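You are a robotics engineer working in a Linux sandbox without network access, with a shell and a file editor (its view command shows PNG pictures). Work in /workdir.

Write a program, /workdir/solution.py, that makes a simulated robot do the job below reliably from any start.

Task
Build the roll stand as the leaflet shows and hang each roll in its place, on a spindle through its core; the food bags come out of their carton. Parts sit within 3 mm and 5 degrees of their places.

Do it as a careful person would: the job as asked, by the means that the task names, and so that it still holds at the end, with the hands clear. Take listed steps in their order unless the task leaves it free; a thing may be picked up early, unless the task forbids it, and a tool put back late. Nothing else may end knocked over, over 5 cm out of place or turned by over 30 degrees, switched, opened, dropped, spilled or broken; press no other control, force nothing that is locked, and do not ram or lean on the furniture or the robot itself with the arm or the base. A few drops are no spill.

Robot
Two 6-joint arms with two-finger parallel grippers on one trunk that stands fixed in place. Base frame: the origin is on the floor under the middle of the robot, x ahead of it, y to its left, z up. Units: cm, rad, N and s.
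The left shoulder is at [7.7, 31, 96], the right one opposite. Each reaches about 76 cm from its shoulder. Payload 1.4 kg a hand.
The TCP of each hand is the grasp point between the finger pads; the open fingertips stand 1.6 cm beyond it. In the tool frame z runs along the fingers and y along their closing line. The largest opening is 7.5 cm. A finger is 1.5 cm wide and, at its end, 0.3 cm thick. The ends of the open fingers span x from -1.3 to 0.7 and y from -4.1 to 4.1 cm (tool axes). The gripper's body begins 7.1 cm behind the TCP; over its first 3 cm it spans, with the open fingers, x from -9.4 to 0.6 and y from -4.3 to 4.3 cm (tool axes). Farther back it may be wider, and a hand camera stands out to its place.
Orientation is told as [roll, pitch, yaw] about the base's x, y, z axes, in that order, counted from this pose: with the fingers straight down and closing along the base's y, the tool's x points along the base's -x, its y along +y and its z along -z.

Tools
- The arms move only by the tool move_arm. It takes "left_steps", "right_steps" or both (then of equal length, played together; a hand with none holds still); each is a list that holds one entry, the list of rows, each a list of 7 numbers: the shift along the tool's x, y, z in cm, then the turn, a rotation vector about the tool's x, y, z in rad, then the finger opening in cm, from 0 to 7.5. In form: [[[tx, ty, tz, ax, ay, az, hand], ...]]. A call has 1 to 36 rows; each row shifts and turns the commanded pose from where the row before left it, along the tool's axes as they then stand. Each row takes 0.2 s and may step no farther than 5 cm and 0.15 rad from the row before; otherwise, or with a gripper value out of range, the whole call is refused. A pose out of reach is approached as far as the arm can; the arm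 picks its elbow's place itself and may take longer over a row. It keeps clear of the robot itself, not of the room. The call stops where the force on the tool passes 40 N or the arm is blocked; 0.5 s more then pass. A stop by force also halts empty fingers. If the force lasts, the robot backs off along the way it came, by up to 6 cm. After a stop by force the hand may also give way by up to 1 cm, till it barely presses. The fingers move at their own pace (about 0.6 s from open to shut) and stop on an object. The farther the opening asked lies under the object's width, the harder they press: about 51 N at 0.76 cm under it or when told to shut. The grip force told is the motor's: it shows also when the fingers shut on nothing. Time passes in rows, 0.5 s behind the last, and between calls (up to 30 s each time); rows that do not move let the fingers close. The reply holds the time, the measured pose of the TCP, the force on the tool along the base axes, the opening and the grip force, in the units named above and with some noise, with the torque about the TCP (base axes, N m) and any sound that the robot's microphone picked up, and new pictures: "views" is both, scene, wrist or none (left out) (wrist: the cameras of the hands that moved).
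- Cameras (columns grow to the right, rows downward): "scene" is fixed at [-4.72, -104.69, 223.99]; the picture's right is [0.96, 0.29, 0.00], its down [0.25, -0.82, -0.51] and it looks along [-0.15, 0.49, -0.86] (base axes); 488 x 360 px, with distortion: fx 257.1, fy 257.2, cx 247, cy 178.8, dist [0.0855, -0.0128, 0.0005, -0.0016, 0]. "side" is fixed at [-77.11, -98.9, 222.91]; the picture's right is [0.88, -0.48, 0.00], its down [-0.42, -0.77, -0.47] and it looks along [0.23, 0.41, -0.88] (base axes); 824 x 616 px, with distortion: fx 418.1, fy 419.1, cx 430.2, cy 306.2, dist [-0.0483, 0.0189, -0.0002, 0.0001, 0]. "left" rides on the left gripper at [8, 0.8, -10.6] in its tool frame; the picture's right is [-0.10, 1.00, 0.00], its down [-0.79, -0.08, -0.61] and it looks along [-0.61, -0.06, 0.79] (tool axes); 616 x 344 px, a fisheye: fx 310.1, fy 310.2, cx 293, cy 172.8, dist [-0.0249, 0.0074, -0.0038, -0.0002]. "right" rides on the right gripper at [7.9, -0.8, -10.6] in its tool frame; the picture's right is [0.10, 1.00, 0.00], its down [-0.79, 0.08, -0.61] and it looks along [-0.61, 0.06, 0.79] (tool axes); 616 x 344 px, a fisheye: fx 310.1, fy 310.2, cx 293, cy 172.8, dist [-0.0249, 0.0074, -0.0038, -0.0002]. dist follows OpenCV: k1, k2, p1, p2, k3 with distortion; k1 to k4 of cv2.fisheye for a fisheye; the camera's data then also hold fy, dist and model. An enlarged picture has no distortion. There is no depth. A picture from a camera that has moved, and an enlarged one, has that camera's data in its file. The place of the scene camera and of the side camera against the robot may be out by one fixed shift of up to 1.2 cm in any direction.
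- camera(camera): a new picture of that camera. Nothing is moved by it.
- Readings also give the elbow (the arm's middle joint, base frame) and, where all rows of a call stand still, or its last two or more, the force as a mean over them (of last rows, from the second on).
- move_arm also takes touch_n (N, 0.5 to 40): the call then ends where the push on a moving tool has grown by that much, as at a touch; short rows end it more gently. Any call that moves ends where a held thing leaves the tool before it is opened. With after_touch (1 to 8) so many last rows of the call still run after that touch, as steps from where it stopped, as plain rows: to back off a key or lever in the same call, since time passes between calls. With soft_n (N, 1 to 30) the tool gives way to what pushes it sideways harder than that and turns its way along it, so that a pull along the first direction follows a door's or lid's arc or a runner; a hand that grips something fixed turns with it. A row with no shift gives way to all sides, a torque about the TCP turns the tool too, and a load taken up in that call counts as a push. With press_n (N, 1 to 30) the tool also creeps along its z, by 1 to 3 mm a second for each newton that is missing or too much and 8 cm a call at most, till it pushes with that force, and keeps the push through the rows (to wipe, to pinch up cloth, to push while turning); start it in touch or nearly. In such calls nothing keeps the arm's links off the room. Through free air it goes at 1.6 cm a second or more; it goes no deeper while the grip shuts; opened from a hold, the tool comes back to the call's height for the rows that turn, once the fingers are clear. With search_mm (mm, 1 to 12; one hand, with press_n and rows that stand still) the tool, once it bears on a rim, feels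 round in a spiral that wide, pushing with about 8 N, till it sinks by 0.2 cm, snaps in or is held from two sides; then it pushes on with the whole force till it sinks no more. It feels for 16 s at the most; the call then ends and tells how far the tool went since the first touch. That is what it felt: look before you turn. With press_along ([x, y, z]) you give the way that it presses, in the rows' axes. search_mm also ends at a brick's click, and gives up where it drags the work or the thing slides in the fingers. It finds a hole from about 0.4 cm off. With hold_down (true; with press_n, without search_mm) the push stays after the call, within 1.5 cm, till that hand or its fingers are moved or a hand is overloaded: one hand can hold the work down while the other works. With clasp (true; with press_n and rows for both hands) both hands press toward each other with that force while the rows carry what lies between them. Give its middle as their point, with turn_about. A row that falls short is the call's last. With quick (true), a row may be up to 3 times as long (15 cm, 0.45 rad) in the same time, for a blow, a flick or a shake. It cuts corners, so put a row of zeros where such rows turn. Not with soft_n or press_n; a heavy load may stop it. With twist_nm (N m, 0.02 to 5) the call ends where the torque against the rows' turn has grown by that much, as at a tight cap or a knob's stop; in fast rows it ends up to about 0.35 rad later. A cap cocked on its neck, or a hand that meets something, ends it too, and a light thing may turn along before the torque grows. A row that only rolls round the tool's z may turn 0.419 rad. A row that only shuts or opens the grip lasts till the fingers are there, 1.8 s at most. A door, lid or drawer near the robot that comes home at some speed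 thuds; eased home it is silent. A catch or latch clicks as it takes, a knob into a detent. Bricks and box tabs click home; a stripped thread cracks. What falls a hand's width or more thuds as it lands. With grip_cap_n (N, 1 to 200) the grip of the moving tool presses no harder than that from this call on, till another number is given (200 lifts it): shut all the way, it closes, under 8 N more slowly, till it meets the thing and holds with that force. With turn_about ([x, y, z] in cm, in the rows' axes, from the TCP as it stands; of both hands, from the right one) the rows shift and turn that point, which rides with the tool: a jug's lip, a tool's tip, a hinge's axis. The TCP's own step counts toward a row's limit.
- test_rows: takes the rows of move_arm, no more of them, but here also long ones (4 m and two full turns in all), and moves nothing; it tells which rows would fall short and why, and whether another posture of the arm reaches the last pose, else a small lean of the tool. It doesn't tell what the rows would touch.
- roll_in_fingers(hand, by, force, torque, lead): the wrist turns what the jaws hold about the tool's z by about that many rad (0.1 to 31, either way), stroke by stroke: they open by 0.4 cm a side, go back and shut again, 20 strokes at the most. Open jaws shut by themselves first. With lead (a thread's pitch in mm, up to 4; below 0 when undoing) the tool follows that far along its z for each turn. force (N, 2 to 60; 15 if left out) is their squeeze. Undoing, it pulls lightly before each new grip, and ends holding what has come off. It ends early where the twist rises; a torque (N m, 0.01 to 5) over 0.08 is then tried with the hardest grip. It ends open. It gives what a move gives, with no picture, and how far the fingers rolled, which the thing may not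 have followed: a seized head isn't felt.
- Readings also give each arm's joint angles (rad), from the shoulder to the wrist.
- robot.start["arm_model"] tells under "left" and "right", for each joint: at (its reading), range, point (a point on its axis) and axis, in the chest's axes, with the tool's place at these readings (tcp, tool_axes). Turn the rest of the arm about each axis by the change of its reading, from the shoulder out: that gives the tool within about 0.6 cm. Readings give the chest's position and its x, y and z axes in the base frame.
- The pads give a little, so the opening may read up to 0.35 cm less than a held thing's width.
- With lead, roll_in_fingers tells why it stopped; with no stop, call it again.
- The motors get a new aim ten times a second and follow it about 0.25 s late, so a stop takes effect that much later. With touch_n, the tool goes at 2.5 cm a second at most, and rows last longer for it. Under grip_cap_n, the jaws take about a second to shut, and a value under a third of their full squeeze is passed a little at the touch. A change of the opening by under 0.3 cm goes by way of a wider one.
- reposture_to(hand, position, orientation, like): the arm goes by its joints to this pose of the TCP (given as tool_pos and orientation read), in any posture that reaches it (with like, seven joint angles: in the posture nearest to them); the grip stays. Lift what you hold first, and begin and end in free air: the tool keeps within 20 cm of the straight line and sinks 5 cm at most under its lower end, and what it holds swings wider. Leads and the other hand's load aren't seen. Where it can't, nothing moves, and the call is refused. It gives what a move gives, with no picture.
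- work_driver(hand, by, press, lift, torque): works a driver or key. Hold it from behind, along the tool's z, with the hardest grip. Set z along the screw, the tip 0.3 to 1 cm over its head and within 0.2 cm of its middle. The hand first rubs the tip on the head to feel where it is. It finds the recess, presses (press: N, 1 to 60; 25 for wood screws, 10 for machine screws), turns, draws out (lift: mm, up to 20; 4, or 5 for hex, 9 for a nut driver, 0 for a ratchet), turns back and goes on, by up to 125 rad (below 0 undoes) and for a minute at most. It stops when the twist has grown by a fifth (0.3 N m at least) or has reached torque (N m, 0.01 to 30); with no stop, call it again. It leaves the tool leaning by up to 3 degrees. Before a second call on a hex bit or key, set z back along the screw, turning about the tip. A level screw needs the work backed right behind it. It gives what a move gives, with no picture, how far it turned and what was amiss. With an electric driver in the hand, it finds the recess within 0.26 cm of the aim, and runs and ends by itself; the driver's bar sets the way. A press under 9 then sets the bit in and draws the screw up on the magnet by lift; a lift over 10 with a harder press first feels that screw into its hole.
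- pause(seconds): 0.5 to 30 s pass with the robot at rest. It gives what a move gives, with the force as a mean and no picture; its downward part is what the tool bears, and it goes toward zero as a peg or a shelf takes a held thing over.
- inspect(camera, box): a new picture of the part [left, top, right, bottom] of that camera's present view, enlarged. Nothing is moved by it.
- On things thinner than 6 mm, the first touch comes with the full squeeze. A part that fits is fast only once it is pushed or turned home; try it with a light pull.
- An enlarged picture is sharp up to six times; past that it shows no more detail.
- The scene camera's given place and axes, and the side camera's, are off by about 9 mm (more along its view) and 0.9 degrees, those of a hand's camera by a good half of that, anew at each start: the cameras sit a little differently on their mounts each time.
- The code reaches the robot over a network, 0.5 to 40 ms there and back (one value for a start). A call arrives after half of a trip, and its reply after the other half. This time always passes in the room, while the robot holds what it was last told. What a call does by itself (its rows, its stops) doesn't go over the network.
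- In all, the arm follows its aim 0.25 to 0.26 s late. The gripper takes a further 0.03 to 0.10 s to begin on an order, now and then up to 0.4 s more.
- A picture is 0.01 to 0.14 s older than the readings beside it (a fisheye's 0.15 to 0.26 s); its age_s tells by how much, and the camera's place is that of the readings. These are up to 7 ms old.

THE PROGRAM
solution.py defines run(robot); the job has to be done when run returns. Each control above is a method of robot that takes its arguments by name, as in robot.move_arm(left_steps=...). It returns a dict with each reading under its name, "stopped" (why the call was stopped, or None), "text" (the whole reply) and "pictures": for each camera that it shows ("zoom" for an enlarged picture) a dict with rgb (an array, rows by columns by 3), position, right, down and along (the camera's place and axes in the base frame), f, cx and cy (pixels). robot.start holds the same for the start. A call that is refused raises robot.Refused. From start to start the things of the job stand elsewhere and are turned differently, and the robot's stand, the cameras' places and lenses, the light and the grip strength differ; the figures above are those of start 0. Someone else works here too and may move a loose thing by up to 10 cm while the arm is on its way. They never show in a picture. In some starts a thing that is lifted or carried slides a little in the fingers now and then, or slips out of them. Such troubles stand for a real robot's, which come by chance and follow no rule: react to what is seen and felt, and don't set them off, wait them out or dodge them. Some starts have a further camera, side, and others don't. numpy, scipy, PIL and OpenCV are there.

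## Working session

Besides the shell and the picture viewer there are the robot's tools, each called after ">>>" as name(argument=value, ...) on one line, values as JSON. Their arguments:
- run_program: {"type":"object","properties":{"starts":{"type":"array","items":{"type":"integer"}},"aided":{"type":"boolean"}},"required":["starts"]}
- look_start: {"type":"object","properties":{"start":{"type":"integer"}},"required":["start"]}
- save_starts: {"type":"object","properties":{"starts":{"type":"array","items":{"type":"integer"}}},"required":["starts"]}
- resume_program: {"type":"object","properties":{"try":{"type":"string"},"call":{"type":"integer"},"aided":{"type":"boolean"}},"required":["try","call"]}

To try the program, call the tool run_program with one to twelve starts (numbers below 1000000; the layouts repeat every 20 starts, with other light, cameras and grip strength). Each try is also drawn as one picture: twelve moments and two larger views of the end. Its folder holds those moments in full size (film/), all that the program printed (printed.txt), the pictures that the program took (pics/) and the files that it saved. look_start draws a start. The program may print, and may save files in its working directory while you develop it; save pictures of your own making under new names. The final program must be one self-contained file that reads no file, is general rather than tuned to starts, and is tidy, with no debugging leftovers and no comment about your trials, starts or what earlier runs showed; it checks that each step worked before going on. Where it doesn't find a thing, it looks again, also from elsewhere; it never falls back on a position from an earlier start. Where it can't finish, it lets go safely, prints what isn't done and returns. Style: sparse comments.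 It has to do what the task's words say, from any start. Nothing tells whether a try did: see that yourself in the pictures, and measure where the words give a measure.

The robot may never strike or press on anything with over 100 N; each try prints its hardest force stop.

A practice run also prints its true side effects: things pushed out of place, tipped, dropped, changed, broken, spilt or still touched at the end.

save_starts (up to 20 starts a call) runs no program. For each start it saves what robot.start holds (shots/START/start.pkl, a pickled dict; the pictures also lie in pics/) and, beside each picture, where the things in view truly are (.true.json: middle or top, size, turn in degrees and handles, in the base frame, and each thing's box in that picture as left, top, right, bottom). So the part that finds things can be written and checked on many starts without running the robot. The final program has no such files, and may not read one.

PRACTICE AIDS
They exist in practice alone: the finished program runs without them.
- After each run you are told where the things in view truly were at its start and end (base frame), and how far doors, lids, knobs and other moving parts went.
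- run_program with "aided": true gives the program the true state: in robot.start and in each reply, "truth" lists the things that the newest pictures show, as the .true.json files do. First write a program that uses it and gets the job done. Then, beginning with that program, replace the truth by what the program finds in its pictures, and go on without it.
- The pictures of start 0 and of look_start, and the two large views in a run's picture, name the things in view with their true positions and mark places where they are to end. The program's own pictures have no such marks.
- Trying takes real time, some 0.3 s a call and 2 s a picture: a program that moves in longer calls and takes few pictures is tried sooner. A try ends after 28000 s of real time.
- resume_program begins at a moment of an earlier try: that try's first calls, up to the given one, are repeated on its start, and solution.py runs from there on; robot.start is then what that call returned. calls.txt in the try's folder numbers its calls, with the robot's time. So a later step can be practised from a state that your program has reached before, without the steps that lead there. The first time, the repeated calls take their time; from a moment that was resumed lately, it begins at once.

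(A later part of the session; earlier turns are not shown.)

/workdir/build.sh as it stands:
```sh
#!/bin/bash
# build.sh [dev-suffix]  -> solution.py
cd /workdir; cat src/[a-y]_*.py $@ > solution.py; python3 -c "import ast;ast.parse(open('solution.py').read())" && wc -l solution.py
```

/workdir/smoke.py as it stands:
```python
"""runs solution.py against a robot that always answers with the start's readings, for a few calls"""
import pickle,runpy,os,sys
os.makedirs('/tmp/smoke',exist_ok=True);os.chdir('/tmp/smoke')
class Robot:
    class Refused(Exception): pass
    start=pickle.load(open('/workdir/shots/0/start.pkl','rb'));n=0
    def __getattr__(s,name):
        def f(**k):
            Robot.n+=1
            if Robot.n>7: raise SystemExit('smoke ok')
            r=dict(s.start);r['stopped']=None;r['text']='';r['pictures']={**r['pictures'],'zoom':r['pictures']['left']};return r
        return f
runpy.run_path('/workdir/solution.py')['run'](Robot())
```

```bash
cd /workdir && cp -r src src_ctx11 && ./build.sh z_dev.py z_run.py && python3 smoke.py; wc -l src/*.py solution.py
```

```text
2777 solution.py
   190 src/a_math.py
   219 src/b_shapes.py
   306 src/c_vision.py
   148 src/d_hand.py
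   252 src/e_cell.py
   101 src/f_search.py
   413 src/f_sight.py
   350 src/g_skills.py
   168 src/h_job.py
   313 src/i_rolls.py
   143 src/j_run.py
  2777 solution.py
  5380 total
```

>>> run_program(starts=[114,120,126,127,130,133,135,137,138,122,129,134], aided=true)

```text
start 114: the program ran to its end; ended at 1128 s after 500 calls; force stops 0; side effects: none; picture: runs/028_start114/film.png
truly, at the start (base frame, cm): roll stand base middle [43.6, -4.6, 76.1], turned 88.0 degrees; slotted side panel middle [47.1, 37.3, 80.9], turned -1.0 degrees; notched tie rail middle [47.0, 29.7, 77.1], turned -1.0 degrees; slotted side panel middle [47.0, 33.5, 80.9], turned -1.0 degrees; notched tie rail middle [46.9, 25.9, 77.1], turned -1.0 degrees; roll spindle middle [46.9, 22.5, 76.5], turned -1.0 degrees; white food bag roll middle [40.8, -45.9, 77.0], turned -1.0 degrees; roll spindle middle [46.9, 19.2, 76.5], turned -1.0 degrees; blue cling film roll middle [46.4, -31.3, 76.5], turned -1.0 degrees; roll spindle middle [46.9, 15.9, 76.5], turned -1.0 degrees; brown baking paper roll middle [46.5, -24.0, 76.9], turned -1.0 degrees; roll spindle middle [46.8, 12.6, 76.5], turned -1.0 degrees; silver foil roll middle [42.1, -38.6, 76.5], turned 180.0 degrees; green parts board middle [57.2, -5.3, 75.1], turned -91.0 degrees; opened carton middle [46.5, -45.9, 78.3], turned -91.0 degrees
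truly, at the end (base frame, cm): roll stand base middle [43.6, -4.6, 76.1], turned 88.0 degrees; slotted side panel middle [43.9, 6.6, 82.4], turned -2.0 degrees; notched tie rail middle [31.4, -4.2, 80.9], turned -92.0 degrees; slotted side panel middle [43.3, -15.8, 82.4], turned -2.0 degrees; notched tie rail middle [55.8, -4.9, 86.3], turned -91.0 degrees; roll spindle middle [40.7, -4.5, 83.0], turned -91.0 degrees; white food bag roll middle [35.1, -4.3, 81.0], turned 89.0 degrees; roll spindle middle [46.5, -4.7, 84.2], turned -91.0 degrees; blue cling film roll middle [40.8, -4.6, 82.3], turned 89.0 degrees; roll spindle middle [52.1, -4.8, 85.4], turned -92.0 degrees; brown baking paper roll middle [46.5, -4.7, 83.5], turned 89.0 degrees; roll spindle middle [35.2, -4.3, 81.7], turned -91.0 degrees; silver foil roll middle [52.1, -4.8, 84.7], turned -92.0 degrees; opened carton middle [46.4, -46.1, 78.3], turned -91.0 degrees
500 The stand is built and the rolls hang.
500 1128.3 1898

start 120: the program ran to its end; ended at 1047 s after 476 calls; force stops 0; side effects: none; picture: runs/028_start120/film.png
truly, at the start (base frame, cm): roll stand base middle [55.5, 0.2, 76.1], turned -90.0 degrees; slotted side panel middle [55.3, 42.7, 80.9], turned 0.0 degrees; notched tie rail middle [55.3, 35.1, 77.1], turned 0.0 degrees; slotted side panel middle [55.3, 38.9, 80.9], turned 0.0 degrees; notched tie rail middle [55.3, 31.3, 77.1], turned 0.0 degrees; roll spindle middle [55.4, 28.0, 76.5], turned 0.0 degrees; white food bag roll middle [50.2, -40.5, 77.0], turned 0.0 degrees; roll spindle middle [55.4, 24.7, 76.5], turned 0.0 degrees; blue cling film roll middle [55.7, -25.9, 76.5], turned 0.0 degrees; roll spindle middle [55.4,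 21.4, 76.5], turned 0.0 degrees; brown baking paper roll middle [55.6, -18.6, 76.9], turned 0.0 degrees; roll spindle middle [55.4, 18.1, 76.5], turned 0.0 degrees; silver foil roll middle [55.7, -33.2, 76.5], turned 0.0 degrees; opened carton middle [56.0, -40.5, 78.3], turned -90.0 degrees
truly, at the end (base frame, cm): roll stand base middle [55.5, 0.2, 76.1], turned -90.0 degrees; slotted side panel middle [55.4, 11.4, 82.4], turned 0.0 degrees; notched tie rail middle [43.3, 0.2, 80.9], turned -90.0 degrees; slotted side panel middle [55.6, -11.0, 82.4], turned 0.0 degrees; notched tie rail middle [67.7, 0.3, 86.3], turned -90.0 degrees; roll spindle middle [52.6, 0.2, 83.0], turned -90.0 degrees; white food bag roll middle [47.1, 0.1, 81.1], turned 91.0 degrees; roll spindle middle [58.2, 0.2, 84.2], turned -90.0 degrees; blue cling film roll middle [52.5, 0.3, 82.3], turned 91.0 degrees; roll spindle middle [64.0, 0.3, 85.4], turned -90.0 degrees; brown baking paper roll middle [58.2, 0.2, 83.5], turned 90.0 degrees; roll spindle middle [47.1, 0.2, 81.7], turned -90.0 degrees; silver foil roll middle [64.0, 0.3, 84.7], turned 90.0 degrees; opened carton middle [56.0, -40.5, 78.3], turned -90.0 degrees
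476 The stand is built and the rolls hang.
476 1047.2 1812

start 126: the program ran to its end; ended at 1090 s after 445 calls; force stops 0; side effects: none; picture: runs/028_start126/film.png
truly, at the start (base frame, cm): roll stand base middle [46.1, 8.3, 76.1], turned -90.0 degrees; slotted side panel middle [45.9, 50.8, 80.9], turned 0.0 degrees; notched tie rail middle [46.0, 43.2, 77.1], turned 0.0 degrees; slotted side panel middle [45.9, 47.0, 80.9], turned 0.0 degrees; notched tie rail middle [46.0, 39.4, 77.1], turned 0.0 degrees; roll spindle middle [46.0, 36.1, 76.5], turned 0.0 degrees; white food bag roll middle [35.4, -44.1, 75.5], turned -7.0 degrees; roll spindle middle [46.0, 32.8, 76.5], turned 0.0 degrees; blue cling film roll middle [46.2, -17.8, 76.5], turned 0.0 degrees; roll spindle middle [46.0, 29.5, 76.5], turned 0.0 degrees; brown baking paper roll middle [46.2, -10.5, 76.9], turned 0.0 degrees; roll spindle middle [46.0, 26.2, 76.5], turned 0.0 degrees; silver foil roll middle [46.2, -25.1, 76.5], turned 0.0 degrees; opened carton middle [46.5, -32.4, 78.3], turned -90.0 degrees
truly, at the end (base frame, cm): roll stand base middle [46.1, 8.3, 76.1], turned -90.0 degrees; slotted side panel middle [46.0, 19.5, 82.4], turned 0.0 degrees; notched tie rail middle [33.9, 8.3, 80.9], turned -89.0 degrees; slotted side panel middle [46.2, -2.9, 82.4], turned 0.0 degrees; notched tie rail middle [58.2, 8.3, 86.3], turned 91.0 degrees; roll spindle middle [43.4, 8.3, 83.0], turned -89.0 degrees; white food bag roll middle [37.6, 8.2, 81.0], turned 90.0 degrees; roll spindle middle [49.0, 8.3, 84.2], turned -89.0 degrees; blue cling film roll middle [43.4, 8.4, 82.3], turned 91.0 degrees; roll spindle middle [54.4, 8.4, 85.4], turned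 -89.0 degrees; brown baking paper roll middle [49.0, 8.4, 83.5], turned 91.0 degrees; roll spindle middle [37.6, 8.4, 81.7], turned -90.0 degrees; silver foil roll middle [54.5, 8.1, 84.7], turned 91.0 degrees; opened carton middle [46.5, -32.4, 78.3], turned -90.0 degrees
445 The stand is built and the rolls hang.
445 1089.7 1885

start 127: the program ran to its end; ended at 478 s after 184 calls; force stops 0; side effects: none; picture: runs/028_start127/film.png
truly, at the start (base frame, cm): roll stand base middle [51.8, -13.6, 76.1], turned -89.0 degrees; slotted side panel middle [50.9, 28.9, 80.9], turned 1.0 degrees; notched tie rail middle [51.1, 21.3, 77.1], turned 1.0 degrees; slotted side panel middle [51.0, 25.1, 80.9], turned 1.0 degrees; notched tie rail middle [51.1, 17.5, 77.1], turned 1.0 degrees; roll spindle middle [51.2, 14.2, 76.5], turned 1.0 degrees; white food bag roll middle [44.9, -64.0, 75.6], turned -178.0 degrees; roll spindle middle [51.3, 10.9, 76.5], turned 1.0 degrees; blue cling film roll middle [52.3, -39.7, 76.5], turned 1.0 degrees; roll spindle middle [51.4, 7.6, 76.5], turned 1.0 degrees; brown baking paper roll middle [52.2, -32.4, 76.9], turned 1.0 degrees; roll spindle middle [51.4, 4.3, 76.5], turned 1.0 degrees; silver foil roll middle [52.5, -47.0, 76.5], turned 1.0 degrees; green parts board middle [62.3, -13.4, 75.1], turned -89.0 degrees
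truly, at the end (base frame, cm): roll stand base middle [51.8, -13.6, 76.1], turned -89.0 degrees; slotted side panel middle [51.6, -2.4, 82.4], turned 1.0 degrees; notched tie rail middle [51.1, 21.3, 77.1], turned 1.0 degrees; slotted side panel middle [52.1, -24.8, 82.4], turned 1.0 degrees; notched tie rail middle [51.1, 17.5, 77.1], turned 1.0 degrees; roll spindle middle [51.2, 14.2, 76.5], turned 1.0 degrees; white food bag roll middle [44.9, -64.0, 75.6], turned -178.0 degrees; roll spindle middle [51.3, 10.9, 76.5], turned 1.0 degrees; blue cling film roll middle [52.3, -39.7, 76.5], turned 1.0 degrees; roll spindle middle [51.4, 7.6, 76.5], turned 1.0 degrees; brown baking paper roll middle [52.2, -32.4, 76.9], turned 1.0 degrees; roll spindle middle [51.4, 4.3, 76.5], turned 1.0 degrees; silver foil roll middle [52.5, -47.0, 76.5], turned 1.0 degrees; opened carton middle [52.9, -54.3, 78.3], turned -89.0 degrees
126 Setback: no hand can bring the rail to its place.
132 Setback: no hand can bring the rail to its place.
141 Setback: no hand can bring the rail to its place.
155 Setback: no hand can bring the rail to its place.
161 Setback: no hand can bring the rail to its place.
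170 Setback: no hand can bring the rail to its place.
178 Setback: no hand can bring the rail to its place.
183 Setback: no hand can bring the rail to its place.
184 Not done: rear rail, front rail, silver roll, brown roll, blue roll, white roll.
184 477.7 883

start 130: the program ran to its end; ended at 1124 s after 509 calls; force stops 0; side effects: none; picture: runs/028_start130/film.png
truly, at the start (base frame, cm): roll stand base middle [41.2, -13.3, 76.1], turned -90.0 degrees; slotted side panel middle [41.3, 29.2, 80.9], turned 0.0 degrees; notched tie rail middle [41.3, 21.6, 77.1], turned 0.0 degrees; slotted side panel middle [41.3, 25.4, 80.9], turned 0.0 degrees; notched tie rail middle [41.3, 17.8, 77.1], turned 0.0 degrees; roll spindle middle [41.3, 14.5, 76.5], turned 0.0 degrees; white food bag roll middle [26.3, -52.8, 76.7], turned 88.0 degrees; roll spindle middle [41.3, 11.2, 76.5], turned 0.0 degrees; blue cling film roll middle [45.7, -39.8, 76.5], turned -170.0 degrees; roll spindle middle [41.3, 7.9, 76.5], turned 0.0 degrees; brown baking paper roll middle [41.2, -32.1, 76.9], turned 0.0 degrees; roll spindle middle [41.3, 4.6, 76.5], turned 0.0 degrees; silver foil roll middle [41.1, -46.7, 76.5], turned 0.0 degrees; opened carton middle [41.3, -54.0, 78.3], turned -90.0 degrees; green parts board middle [51.7, -13.3, 75.1], turned -90.0 degrees; roll stand leaflet middle [69.5, -35.4, 88.0], turned -90.0 degrees
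truly, at the end (base frame, cm): roll stand base middle [41.2, -13.3, 76.1], turned -90.0 degrees; slotted side panel middle [41.3, -2.1, 82.4], turned 0.0 degrees; notched tie rail middle [29.1, -13.2, 80.9], turned -90.0 degrees; slotted side panel middle [41.2, -24.4, 82.4], turned 0.0 degrees; notched tie rail middle [53.4, -13.3, 86.3], turned 90.0 degrees; roll spindle middle [38.4, -13.2, 83.0], turned -90.0 degrees; white food bag roll middle [32.9, -13.3, 81.0], turned -90.0 degrees; roll spindle middle [44.0, -13.3, 84.2], turned -90.0 degrees; blue cling film roll middle [38.5, -13.3, 82.3], turned -90.0 degrees; roll spindle middle [49.7, -13.3, 85.4], turned -90.0 degrees; brown baking paper roll middle [43.9, -13.4, 83.5], turned 90.0 degrees; roll spindle middle [32.9, -13.2, 81.7], turned -90.0 degrees; silver foil roll middle [49.6, -13.2, 84.8], turned 90.0 degrees; opened carton middle [41.3, -54.0, 78.3], turned -90.0 degrees
509 The stand is built and the rolls hang.
509 1123.6 1902

start 133: the program ran to its end; ended at 1149 s after 465 calls; force stops 0; side effects: none; picture: runs/028_start133/film.png
truly, at the start (base frame, cm): roll stand base middle [52.1, 2.4, 76.1], turned -88.0 degrees; slotted side panel middle [50.3, 44.9, 80.9], turned 2.0 degrees; notched tie rail middle [50.6, 37.3, 77.1], turned 2.0 degrees; slotted side panel middle [50.5, 41.1, 80.9], turned 2.0 degrees; notched tie rail middle [50.8, 33.5, 77.1], turned 2.0 degrees; roll spindle middle [50.9, 30.2, 76.5], turned 2.0 degrees; white food bag roll middle [46.2, -49.8, 75.5], turned 175.0 degrees; roll spindle middle [51.1, 26.9, 76.5], turned 2.0 degrees; blue cling film roll middle [53.2, -23.7, 76.5], turned 2.0 degrees; roll spindle middle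 [51.2, 23.6, 76.5], turned 2.0 degrees; brown baking paper roll middle [52.9, -16.4, 76.9], turned 2.0 degrees; roll spindle middle [51.3, 20.3, 76.5], turned 2.0 degrees; silver foil roll middle [53.5, -30.9, 76.5], turned 2.0 degrees; opened carton middle [54.0, -38.2, 78.3], turned -88.0 degrees
truly, at the end (base frame, cm): roll stand base middle [52.1, 2.4, 76.1], turned -88.0 degrees; slotted side panel middle [51.6, 13.6, 82.4], turned 2.0 degrees; notched tie rail middle [39.9, 1.9, 80.9], turned -88.0 degrees; slotted side panel middle [52.5, -8.8, 82.4], turned 2.0 degrees; notched tie rail middle [64.2, 3.0, 86.3], turned -88.0 degrees; roll spindle middle [49.2, 2.3, 83.0], turned -88.0 degrees; white food bag roll middle [43.7, 2.0, 81.0], turned -88.0 degrees; roll spindle middle [54.9, 2.6, 84.2], turned -88.0 degrees; blue cling film roll middle [49.1, 2.3, 82.3], turned 92.0 degrees; roll spindle middle [60.5, 2.9, 85.4], turned -88.0 degrees; brown baking paper roll middle [54.8, 2.4, 83.5], turned 92.0 degrees; roll spindle middle [43.6, 2.1, 81.7], turned -88.0 degrees; silver foil roll middle [60.6, 2.7, 84.8], turned 93.0 degrees; opened carton middle [54.0, -38.2, 78.3], turned -88.0 degrees
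355 Setback: the fingers met something on their way to the white.
465 The stand is built and the rolls hang.
465 1148.6 1851

start 135: the program ran to its end; ended at 1343 s after 586 calls; force stops 0; side effects: none; picture: runs/028_start135/film.png
truly, at the start (base frame, cm): roll stand base middle [46.9, -5.8, 76.1], turned -176.0 degrees; slotted side panel middle [48.7, 35.9, 80.9], turned 3.0 degrees; notched tie rail middle [49.0, 28.3, 77.1], turned 3.0 degrees; slotted side panel middle [48.9, 32.1, 80.9], turned 3.0 degrees; notched tie rail middle [49.2, 24.6, 77.1], turned 3.0 degrees; roll spindle middle [49.4, 21.2, 76.5], turned 3.0 degrees; white food bag roll middle [46.9, -47.4, 77.0], turned 3.0 degrees; roll spindle middle [56.2, 45.5, 74.1], turned 165.0 degrees; blue cling film roll middle [51.8, -32.6, 76.5], turned 3.0 degrees; roll spindle middle [49.7, 14.6, 76.5], turned 3.0 degrees; brown baking paper roll middle [51.4, -25.3, 76.9], turned 3.0 degrees; roll spindle middle [49.8, 11.3, 76.5], turned 3.0 degrees; silver foil roll middle [52.1, -39.9, 76.5], turned 3.0 degrees; opened carton middle [52.7, -47.2, 78.3], turned -87.0 degrees; green parts board middle [61.1, -6.0, 75.1], turned -87.0 degrees
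truly, at the end (base frame, cm): roll stand base middle [46.8, -5.8, 76.1], turned -176.0 degrees; slotted side panel middle [58.0, -5.0, 82.4], turned -86.0 degrees; notched tie rail middle [46.0, 6.4, 80.9], turned 4.0 degrees; slotted side panel middle [35.6, -6.5, 82.4], turned -86.0 degrees; notched tie rail middle [47.7, -17.9, 86.3], turned -176.0 degrees; roll spindle middle [47.0, -8.4, 84.2], turned -176.0 degrees; white food bag roll middle [46.3, 2.7, 81.0], turned 4.0 degrees; roll spindle middle [46.3, 2.6, 81.7], turned 4.0 degrees; blue cling film roll middle [46.6, -2.9, 82.2], turned 4.0 degrees; roll spindle middle [47.4, -14.1, 85.4], turned -176.0 degrees; brown baking paper roll middle [47.0, -8.5, 83.5], turned 4.0 degrees; roll spindle middle [46.5, -2.9, 83.0], turned -176.0 degrees; silver foil roll middle [47.3, -14.1, 84.7], turned 4.0 degrees; opened carton middle [52.7, -47.2, 78.3], turned -87.0 degrees
77 Setback: the panel does not show over its place.
436 Setback: the spindle of the blue roll does not settle in its slots.
497 Setback: no hand can bring the spindle to its place.
586 The stand is built and the rolls hang.
586 1342.8 2266

start 137: the program ran to its end; ended at 1062 s after 441 calls; force stops 0; side effects: none; picture: runs/028_start137/film.png
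truly, at the start (base frame, cm): roll stand base middle [54.0, 0.2, 76.1], turned -90.0 degrees; slotted side panel middle [54.0, 42.7, 80.9], turned 0.0 degrees; notched tie rail middle [54.0, 35.1, 77.1], turned 0.0 degrees; slotted side panel middle [54.0, 38.9, 80.9], turned 0.0 degrees; notched tie rail middle [54.0, 31.3, 77.1], turned 0.0 degrees; roll spindle middle [54.0, 28.0, 76.5], turned 0.0 degrees; white food bag roll middle [55.0, -47.7, 75.5], turned -175.0 degrees; roll spindle middle [54.0, 24.7, 76.5], turned 0.0 degrees; blue cling film roll middle [60.4, -26.2, 76.5], turned -180.0 degrees; roll spindle middle [54.0, 21.4, 76.5], turned 0.0 degrees; brown baking paper roll middle [54.0, -18.6, 76.9], turned 0.0 degrees; roll spindle middle [54.0, 18.1, 76.5], turned 0.0 degrees; silver foil roll middle [47.5, -32.9, 76.5], turned 6.0 degrees; opened carton middle [54.2, -40.5, 78.3], turned -90.0 degrees; green parts board middle [64.5, 0.2, 75.1], turned -90.0 degrees
truly, at the end (base frame, cm): roll stand base middle [54.0, 0.2, 76.1], turned -90.0 degrees; slotted side panel middle [54.0, 11.4, 82.4], turned 0.0 degrees; notched tie rail middle [41.8, 0.3, 80.9], turned -90.0 degrees; slotted side panel middle [54.0, -11.0, 82.4], turned 0.0 degrees; notched tie rail middle [66.2, 0.2, 86.3], turned 90.0 degrees; roll spindle middle [51.1, 0.2, 83.0], turned -90.0 degrees; white food bag roll middle [45.5, 0.3, 81.0], turned -90.0 degrees; roll spindle middle [56.8, 0.3, 84.2], turned -90.0 degrees; blue cling film roll middle [51.1, 0.2, 82.3], turned -90.0 degrees; roll spindle middle [62.4, 0.2, 85.4], turned -90.0 degrees; brown baking paper roll middle [56.9, 0.2, 83.5], turned 90.0 degrees; roll spindle middle [45.5, 0.3, 81.7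], turned -90.0 degrees; silver foil roll middle [62.3, 0.2, 84.8], turned 91.0 degrees; opened carton middle [54.2, -40.5, 78.3], turned -90.0 degrees
90 Setback: no hand can bring the rail to its place.
441 The stand is built and the rolls hang.
441 1062.4 1874

start 138: the program ran to its end; ended at 1218 s after 545 calls; force stops 0; side effects: none; picture: runs/028_start138/film.png
truly, at the start (base frame, cm): roll stand base middle [51.2, 3.0, 76.1], turned -87.0 degrees; slotted side panel middle [48.8, 45.5, 80.9], turned 3.0 degrees; notched tie rail middle [49.2, 37.9, 77.1], turned 3.0 degrees; slotted side panel middle [49.0, 41.7, 80.9], turned 3.0 degrees; notched tie rail middle [49.4, 34.1, 77.1], turned 3.0 degrees; roll spindle middle [49.6, 30.8, 76.5], turned 3.0 degrees; white food bag roll middle [48.1, -37.9, 77.0], turned 3.0 degrees; roll spindle middle [49.8, 27.5, 76.5], turned 3.0 degrees; blue cling film roll middle [52.7, -23.0, 76.5], turned 3.0 degrees; roll spindle middle [50.0, 24.2, 76.5], turned 3.0 degrees; brown baking paper roll middle [52.3, -15.7, 76.9], turned 3.0 degrees; roll spindle middle [50.2, 20.9, 76.5], turned 3.0 degrees; silver foil roll middle [53.1, -30.3, 76.5], turned 3.0 degrees; opened carton middle [53.8, -37.6, 78.3], turned -87.0 degrees
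truly, at the end (base frame, cm): roll stand base middle [51.2, 3.0, 76.1], turned -87.0 degrees; slotted side panel middle [50.5, 14.2, 82.4], turned 3.0 degrees; notched tie rail middle [63.3, 3.7, 86.3], turned -87.0 degrees; slotted side panel middle [51.8, -8.1, 82.4], turned 3.0 degrees; notched tie rail middle [39.0, 2.3, 80.9], turned -87.0 degrees; roll spindle middle [54.0, 3.2, 84.2], turned -87.0 degrees; white food bag roll middle [42.7, 2.6, 81.1], turned 94.0 degrees; roll spindle middle [42.7, 2.5, 81.7], turned -87.0 degrees; blue cling film roll middle [48.4, 2.6, 82.2], turned 93.0 degrees; roll spindle middle [59.5, 3.5, 85.4], turned -87.0 degrees; brown baking paper roll middle [53.9, 3.3, 83.5], turned 93.0 degrees; roll spindle middle [48.4, 2.8, 83.0], turned -87.0 degrees; silver foil roll middle [59.5, 3.5, 84.7], turned 93.0 degrees; opened carton middle [53.8, -37.6, 78.3], turned -87.0 degrees
259 Setback: the spindle slipped out of the left hand.
345 Setback: the spindle is not where it was.
545 The stand is built and the rolls hang.
545 1218.2 1914

start 122: the program ran to its end; ended at 1049 s after 454 calls; force stops 0; side effects: none; picture: runs/028_start122/film.png
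truly, at the start (base frame, cm): roll stand base middle [46.5, -8.0, 76.1], turned -87.0 degrees; slotted side panel middle [44.1, 34.4, 80.9], turned 3.0 degrees; notched tie rail middle [44.5, 26.8, 77.1], turned 3.0 degrees; slotted side panel middle [44.3, 30.6, 80.9], turned 3.0 degrees; notched tie rail middle [44.7, 23.0, 77.1], turned 3.0 degrees; roll spindle middle [44.9, 19.7, 76.5], turned 3.0 degrees; white food bag roll middle [43.3, -49.0, 77.0], turned 3.0 degrees; roll spindle middle [44.6, 42.5, 74.1], turned 2.0 degrees; blue cling film roll middle [48.0, -34.1, 76.5], turned 3.0 degrees; roll spindle middle [45.3, 13.1, 76.5], turned 3.0 degrees; brown baking paper roll middle [47.6, -26.8, 76.9], turned 3.0 degrees; roll spindle middle [45.5, 9.8, 76.5], turned 3.0 degrees; silver foil roll middle [48.4, -41.4, 76.5], turned 3.0 degrees; opened carton middle [49.0, -48.6, 78.3], turned -87.0 degrees; green parts board middle [57.0, -7.4, 75.1], turned -87.0 degrees
truly, at the end (base frame, cm): roll stand base middle [46.5, -8.0, 76.1], turned -87.0 degrees; slotted side panel middle [45.9, 3.1, 82.4], turned 3.0 degrees; notched tie rail middle [58.7, -7.4, 86.3], turned -87.0 degrees; slotted side panel middle [47.1, -19.2, 82.4], turned 3.0 degrees; notched tie rail middle [34.3, -8.7, 80.9], turned -87.0 degrees; roll spindle middle [49.4, -7.8, 84.2], turned -87.0 degrees; white food bag roll middle [38.1, -8.6, 81.0], turned 93.0 degrees; roll spindle middle [38.1, -8.5, 81.7], turned -87.0 degrees; blue cling film roll middle [43.7, -8.3, 82.2], turned 93.0 degrees; roll spindle middle [55.0, -7.6, 85.4], turned -87.0 degrees; brown baking paper roll middle [49.4, -7.9, 83.5], turned 93.0 degrees; roll spindle middle [43.7, -8.3, 83.0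], turned -87.0 degrees; silver foil roll middle [55.0, -7.6, 84.7], turned 93.0 degrees; opened carton middle [49.0, -48.6, 78.3], turned -87.0 degrees
454 The stand is built and the rolls hang.
454 1048.7 1795

start 129: the program ran to its end; ended at 1632 s after 593 calls; force stops 0; side effects: none; picture: runs/028_start129/film.png
truly, at the start (base frame, cm): roll stand base middle [35.5, 11.1, 76.1], turned -90.0 degrees; slotted side panel middle [35.1, 53.6, 80.9], turned 0.0 degrees; notched tie rail middle [35.2, 46.0, 77.1], turned 0.0 degrees; slotted side panel middle [35.2, 49.8, 80.9], turned 0.0 degrees; notched tie rail middle [35.2, 42.2, 77.1], turned 0.0 degrees; roll spindle middle [35.2, 38.9, 76.5], turned 0.0 degrees; white food bag roll middle [30.3, -29.6, 77.0], turned 0.0 degrees; roll spindle middle [35.3, 35.6, 76.5], turned 0.0 degrees; blue cling film roll middle [42.9, -14.7, 76.5], turned 1.0 degrees; roll spindle middle [35.3, 32.3, 76.5], turned 0.0 degrees; brown baking paper roll middle [35.6, -7.7, 76.9], turned 0.0 degrees; roll spindle middle [35.3, 29.0, 76.5], turned 0.0 degrees; silver foil roll middle [35.7, -22.3, 76.5], turned 0.0 degrees; green parts board middle [45.9, 11.2, 75.1], turned -90.0 degrees; opened carton middle [36.0, -29.6, 78.3], turned -90.0 degrees; roll stand leaflet middle [64.0, -10.7, 88.0], turned -90.0 degrees
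truly, at the end (base frame, cm): roll stand base middle [35.5, 11.1, 76.1], turned -90.0 degrees; slotted side panel middle [35.4, 22.3, 82.4], turned 0.0 degrees; notched tie rail middle [23.2, 11.0, 80.9], turned -90.0 degrees; slotted side panel middle [35.5, -0.1, 82.4], turned 0.0 degrees; notched tie rail middle [47.6, 11.2, 86.3], turned -90.0 degrees; roll spindle middle [27.1, 11.1, 81.7], turned -90.0 degrees; white food bag roll middle [26.9, 11.0, 81.1], turned 91.0 degrees; roll spindle middle [32.5, 11.0, 83.0], turned -90.0 degrees; blue cling film roll middle [32.6, 11.0, 82.3], turned 90.0 degrees; roll spindle middle [38.2, 11.1, 84.2], turned -90.0 degrees; brown baking paper roll middle [38.0, 11.0, 83.5], turned 90.0 degrees; roll spindle middle [43.8, 11.3, 85.4], turned -90.0 degrees; silver foil roll middle [43.8, 11.0, 84.7], turned 90.0 degrees; opened carton middle [36.3, -29.7, 78.3], turned -90.0 degrees
210 Setback: no hand can bring the silver to its place.
593 The stand is built and the rolls hang.
593 1631.8 2466

start 134: the program ran to its end; ended at 947 s after 434 calls; force stops 0; side effects: none; picture: runs/028_start134/film.png
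truly, at the start (base frame, cm): roll stand base middle [43.6, -4.6, 76.1], turned 88.0 degrees; slotted side panel middle [47.1, 37.3, 80.9], turned -1.0 degrees; notched tie rail middle [47.0, 29.7, 77.1], turned -1.0 degrees; slotted side panel middle [47.0, 33.5, 80.9], turned -1.0 degrees; notched tie rail middle [46.9, 25.9, 77.1], turned -1.0 degrees; roll spindle middle [46.9, 22.5, 76.5], turned -1.0 degrees; white food bag roll middle [40.8, -45.9, 77.0], turned -1.0 degrees; roll spindle middle [46.9, 19.2, 76.5], turned -1.0 degrees; blue cling film roll middle [46.4, -31.3, 76.5], turned -1.0 degrees; roll spindle middle [46.9, 15.9, 76.5], turned -1.0 degrees; brown baking paper roll middle [46.5, -24.0, 76.9], turned -1.0 degrees; roll spindle middle [46.8, 12.6, 76.5], turned -1.0 degrees; silver foil roll middle [42.1, -38.6, 76.5], turned 180.0 degrees; green parts board middle [57.2, -5.3, 75.1], turned -91.0 degrees; opened carton middle [46.5, -45.9, 78.3], turned -91.0 degrees
truly, at the end (base frame, cm): roll stand base middle [43.6, -4.6, 76.1], turned 88.0 degrees; slotted side panel middle [43.8, 6.6, 82.4], turned -2.0 degrees; notched tie rail middle [31.2, -4.3, 80.9], turned -92.0 degrees; slotted side panel middle [43.2, -15.8, 82.4], turned -2.0 degrees; notched tie rail middle [55.7, -4.9, 86.3], turned -92.0 degrees; roll spindle middle [40.8, -4.5, 83.0], turned -92.0 degrees; white food bag roll middle [35.0, -4.3, 81.0], turned 88.0 degrees; roll spindle middle [46.3, -4.7, 84.2], turned -91.0 degrees; blue cling film roll middle [40.7, -4.6, 82.3], turned 88.0 degrees; roll spindle middle [51.8, -4.8, 85.4], turned -92.0 degrees; brown baking paper roll middle [46.3, -4.8, 83.5], turned 89.0 degrees; roll spindle middle [35.1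, -4.5, 81.7], turned -92.0 degrees; silver foil roll middle [51.8, -4.9, 84.7], turned -92.0 degrees; opened carton middle [46.5, -46.0, 78.3], turned -91.0 degrees
434 The stand is built and the rolls hang.
434 946.6 1618
```

```bash
cd /workdir && python3 ends.py 'runs/028_start*'; python3 lg.py 028_start127 1 110 184 | cut -c1-220 | head -120; ls runs/028_start127 | head -40
```

```text
028_start114  si  0.07/ 0.06 sp  0.07/ 0.04 br -0.01/ 0.13 sp -0.01/ 0.08 bl -0.09/ 0.02 sp  0.01/-0.00 wh  0.03/-0.02 sp  0.03/ 0.03 pan -0.06 0.06 rail 0.09 0.01
028_start120  si  0.08/ 0.03 sp  0.08/ 0.02 br -0.01/ 0.02 sp -0.01/-0.01 bl  0.11/ 0.16 sp  0.01/-0.02 wh -0.08/-0.02 sp  0.02/ 0.05 pan -0.08 0.08 rail 0.07 0.02
028_start122  si -0.05/ 0.03 sp -0.05/-0.00 br -0.05/ 0.07 sp  0.05/ 0.11 bl -0.15/-0.01 sp -0.15/-0.09 wh -0.16/-0.12 sp -0.06/ 0.05 pan -0.01 0.01 rail -0.04 -0.06
028_start126  si -0.20/-0.13 sp  0.10/ 0.04 br  0.10/ 0.06 sp  0.00/-0.01 bl  0.10/ 0.18 sp  0.00/-0.02 wh -0.10/-0.04 sp  0.10/ 0.11 pan -0.10 0.10 rail 0.00 0.00
runs/028_start127 -
028_start129  si -0.13/-0.10 sp  0.17/ 0.12 br -0.11/ 0.01 sp -0.01/ 0.04 bl -0.09/-0.01 sp -0.09/-0.07 wh -0.06/-0.03 sp  0.03/ 0.04 pan -0.05 -0.05 rail 0.05 -0.05
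028_start130  si  0.12/ 0.09 sp  0.02/-0.02 br -0.09/-0.00 sp  0.01/-0.03 bl -0.01/ 0.06 sp  0.09/ 0.02 wh -0.02/-0.05 sp  0.08/ 0.02 pan 0.08 0.02 rail 0.03 0.08
028_start133  si -0.04/-0.10 sp  0.16/ 0.06 br -0.11/-0.05 sp  0.09/ 0.01 bl  0.02/ 0.04 sp  0.02/-0.05 wh -0.06/-0.08 sp  0.04/ 0.02 pan -0.05 -0.05 rail 0.11 -0.01
028_start134  si -0.06/-0.07 sp  0.04/ 0.03 br -0.12/-0.17 sp -0.02/-0.01 bl -0.09/ 0.02 sp  0.02/-0.00 wh  0.04/ 0.00 sp -0.15/-0.11 pan -0.13 -0.07 rail 0.06 -0.07
028_start135  si -0.08/-0.01 sp  0.02/ 0.05 br  0.01/-0.00 sp  0.02/ 0.04 bl  0.00/ 0.04 sp -0.10/-0.07 wh  0.09/ 0.01 sp  0.09/ 0.04 pan -0.02 -0.08 rail 0.05 0.05
028_start137  si  0.02/ 0.04 sp  0.02/ 0.02 br  0.01/ 0.05 sp  0.11/ 0.05 bl -0.01/ 0.03 sp -0.01/-0.01 wh  0.08/ 0.02 sp  0.08/ 0.04 pan -0.02 0.02 rail 0.02 0.07
028_start138  si  0.04/-0.03 sp  0.04/-0.03 br  0.15/ 0.12 sp  0.05/ 0.01 bl -0.25/-0.06 sp -0.05/-0.05 wh  0.07/ 0.10 sp -0.03/-0.02 pan -0.08 -0.01 rail 0.03 -0.03
roll 44 true rms 0.09 mean -0.024 est rms 0.074 err rms 0.065 err mean -0.031 max 0.25
spindle 44 true rms 0.068 mean 0.021 est rms 0.049 err rms 0.046 err mean 0.009 max 0.17
== runs/028_start127/log.txt
110 watch right
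111 align left (0.5,11.2,5.3|0,-2,0) 0.50
113 fit31 3.4s 476:0.91 620:0.97
113 align left (0.5,11.2,3.8|0,-2,0) 0.20
117 fit32 1.5s 487:0.92 561:0.95
117 enter left left panel (0,11.2,1.8|0,0,0)
117 slide left ..(52.9,-3.1,83.6|-179,40,178) ->  off (0.02,0.13,-0.13|0.2,0,0.3) F -2,1,-1 w 0.94
120 fit33 4.2s 564:0.92 536:0.94
120 slide left ..(53,-3,82.7|-179,40,178) ->  off (0.04,0.05,0.49|-0.2,-0.4,0.2) F -1,0,-1 w 0.94
122 fit34 3.9s 573:0.91 552:0.93
122 RELEASE panel (0.07,11.22,1.77|-0.3,-0.3,0.2) F -1,1,0
122 let_go left base
124 slide left (53,-2.9,88.7|-179,41,179) ->  off (0.59,-0.05,0.54|-0.8,-1.5,0.4) F 8,-7,0 w 4.47
125 audit left panel
126 fit35 4.1s 664:0.93 502:0.94
126 STEP t=314
126 fill rear rail
126 forget rail
126 !! fill no hand can bring the rail to its place
126 PRINT Setback: no hand can bring the rail to its place.
126 RECOVER 1 t=314
128 seek left base
129 fit36 1.7s 447:0.90
129 find rail
129 scan
130 watch left
132 fit37 0.8s 598:0.97
132 FOUND rail (0.2,31.1,1.9|3,0,-180)
132 WRONG rail (0,31.1,2.4) tilt 0 h 3.2 err (0.3,0.1,1.1|0.4)
132 STEP t=326
132 fill rear rail
132 forget rail
132 !! fill no hand can bring the rail to its place
132 PRINT Setback: no hand can bring the rail to its place.
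132 RECOVER 2 t=326
134 seek left base
135 fit38 0.3s 566:0.97
135 find rail
135 scan
136 watch left
138 fit39 0.8s 440:0.98
138 scan
139 watch left
141 fit40 1.6s 464:0.94
141 FOUND rail (0,34.9,1.1|2,0,180)
141 STEP t=351
141 fill rear rail
141 forget rail
141 !! fill no hand can bring the rail to its place
141 PRINT Setback: no hand can bring the rail to its place.
141 RECOVER 3 t=351
143 scan
144 park right
145 watch left
147 fit41 2.1s 700:0.89
147 scan
148 park left
149 watch right
151 fit42 1.5s 527:0.96
151 seek left base
152 fit43 2.3s 770:0.92
152 RELOCATE base (0.15,-0.16,-0.11|0,-0.1,0.1) -> True -> True
152 find rail
152 scan
153 watch left
155 fit44 1.7s 603:0.93
155 FOUND rail (0,31.1,0.8|0,0,-180)
155 STEP t=407
155 fill rear rail
155 forget rail
155 !! fill no hand can bring the rail to its place
155 PRINT Setback: no hand can bring the rail to its place.
155 RECOVER 4 t=407
157 seek left base
158 fit45 1.3s 592:0.96
158 find rail
158 scan
159 watch left
161 fit46 0.3s 436:0.96
161 FOUND rail (0,34.9,0.8|0,0,0)
161 STEP t=416
161 fill rear rail
161 forget rail
161 !! fill no hand can bring the rail to its place
161 PRINT Setback: no hand can bring the rail to its place.
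161 RECOVER 5 t=416
163 seek left base
164 fit47 1.1s 459:0.96
164 fit48 1.3s 456:0.95
164 RELOCATE base (0,0,0|0,0,0) -> False
164 watch left
166 fit49 0.6s 356:0.84
166 find rail
166 scan
167 watch left
167 park right
170 fit50 0.2s 622:0.98
170 FOUND rail (0,31.2,0.8|0,0,0)
170 STEP t=448
170 fill rear rail
170 forget rail
170 !! fill no hand can bring the rail to its place
170 PRINT Setback: no hand can bring the rail to its place.
170 RECOVER 6 t=448
172 seek left base
173 fit51 0.2s 652:0.97
173 fit52 0.1s 647:0.97
173 RELOCATE base (0,0,0|0,0,0) -> False
173 watch left
175 fit53 0.5s 546:0.89
175 find rail
175 scan
176 watch left
178 fit54 0.2s 627:0.98
178 FOUND rail (-0.1,35,0.8|0,0,0)
178 STEP t=463
178 fill rear rail
178 forget rail
178 !! fill no hand can bring the rail to its place
calls.txt
det031carton.pkl
det031white.pkl
det132rail.pkl
det138rail.pkl
det141rail.pkl
det152rail.pkl
det155rail.pkl
det161rail.pkl
det170rail.pkl
det178rail.pkl
det183rail.pkl
film
film.png
fit001.jpg
fit002.jpg
fit003.jpg
fit004.jpg
fit005.jpg
fit006.jpg
fit007.jpg
fit008.jpg
fit009.jpg
fit010.jpg
fit011.jpg
fit012.jpg
fit013.jpg
fit014.jpg
fit015.jpg
fit016.jpg
fit017.jpg
fit018.jpg
fit019.jpg
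fit020.jpg
fit021.jpg
fit022.jpg
fit023.jpg
fit024.jpg
fit025.jpg
fit026.jpg
```

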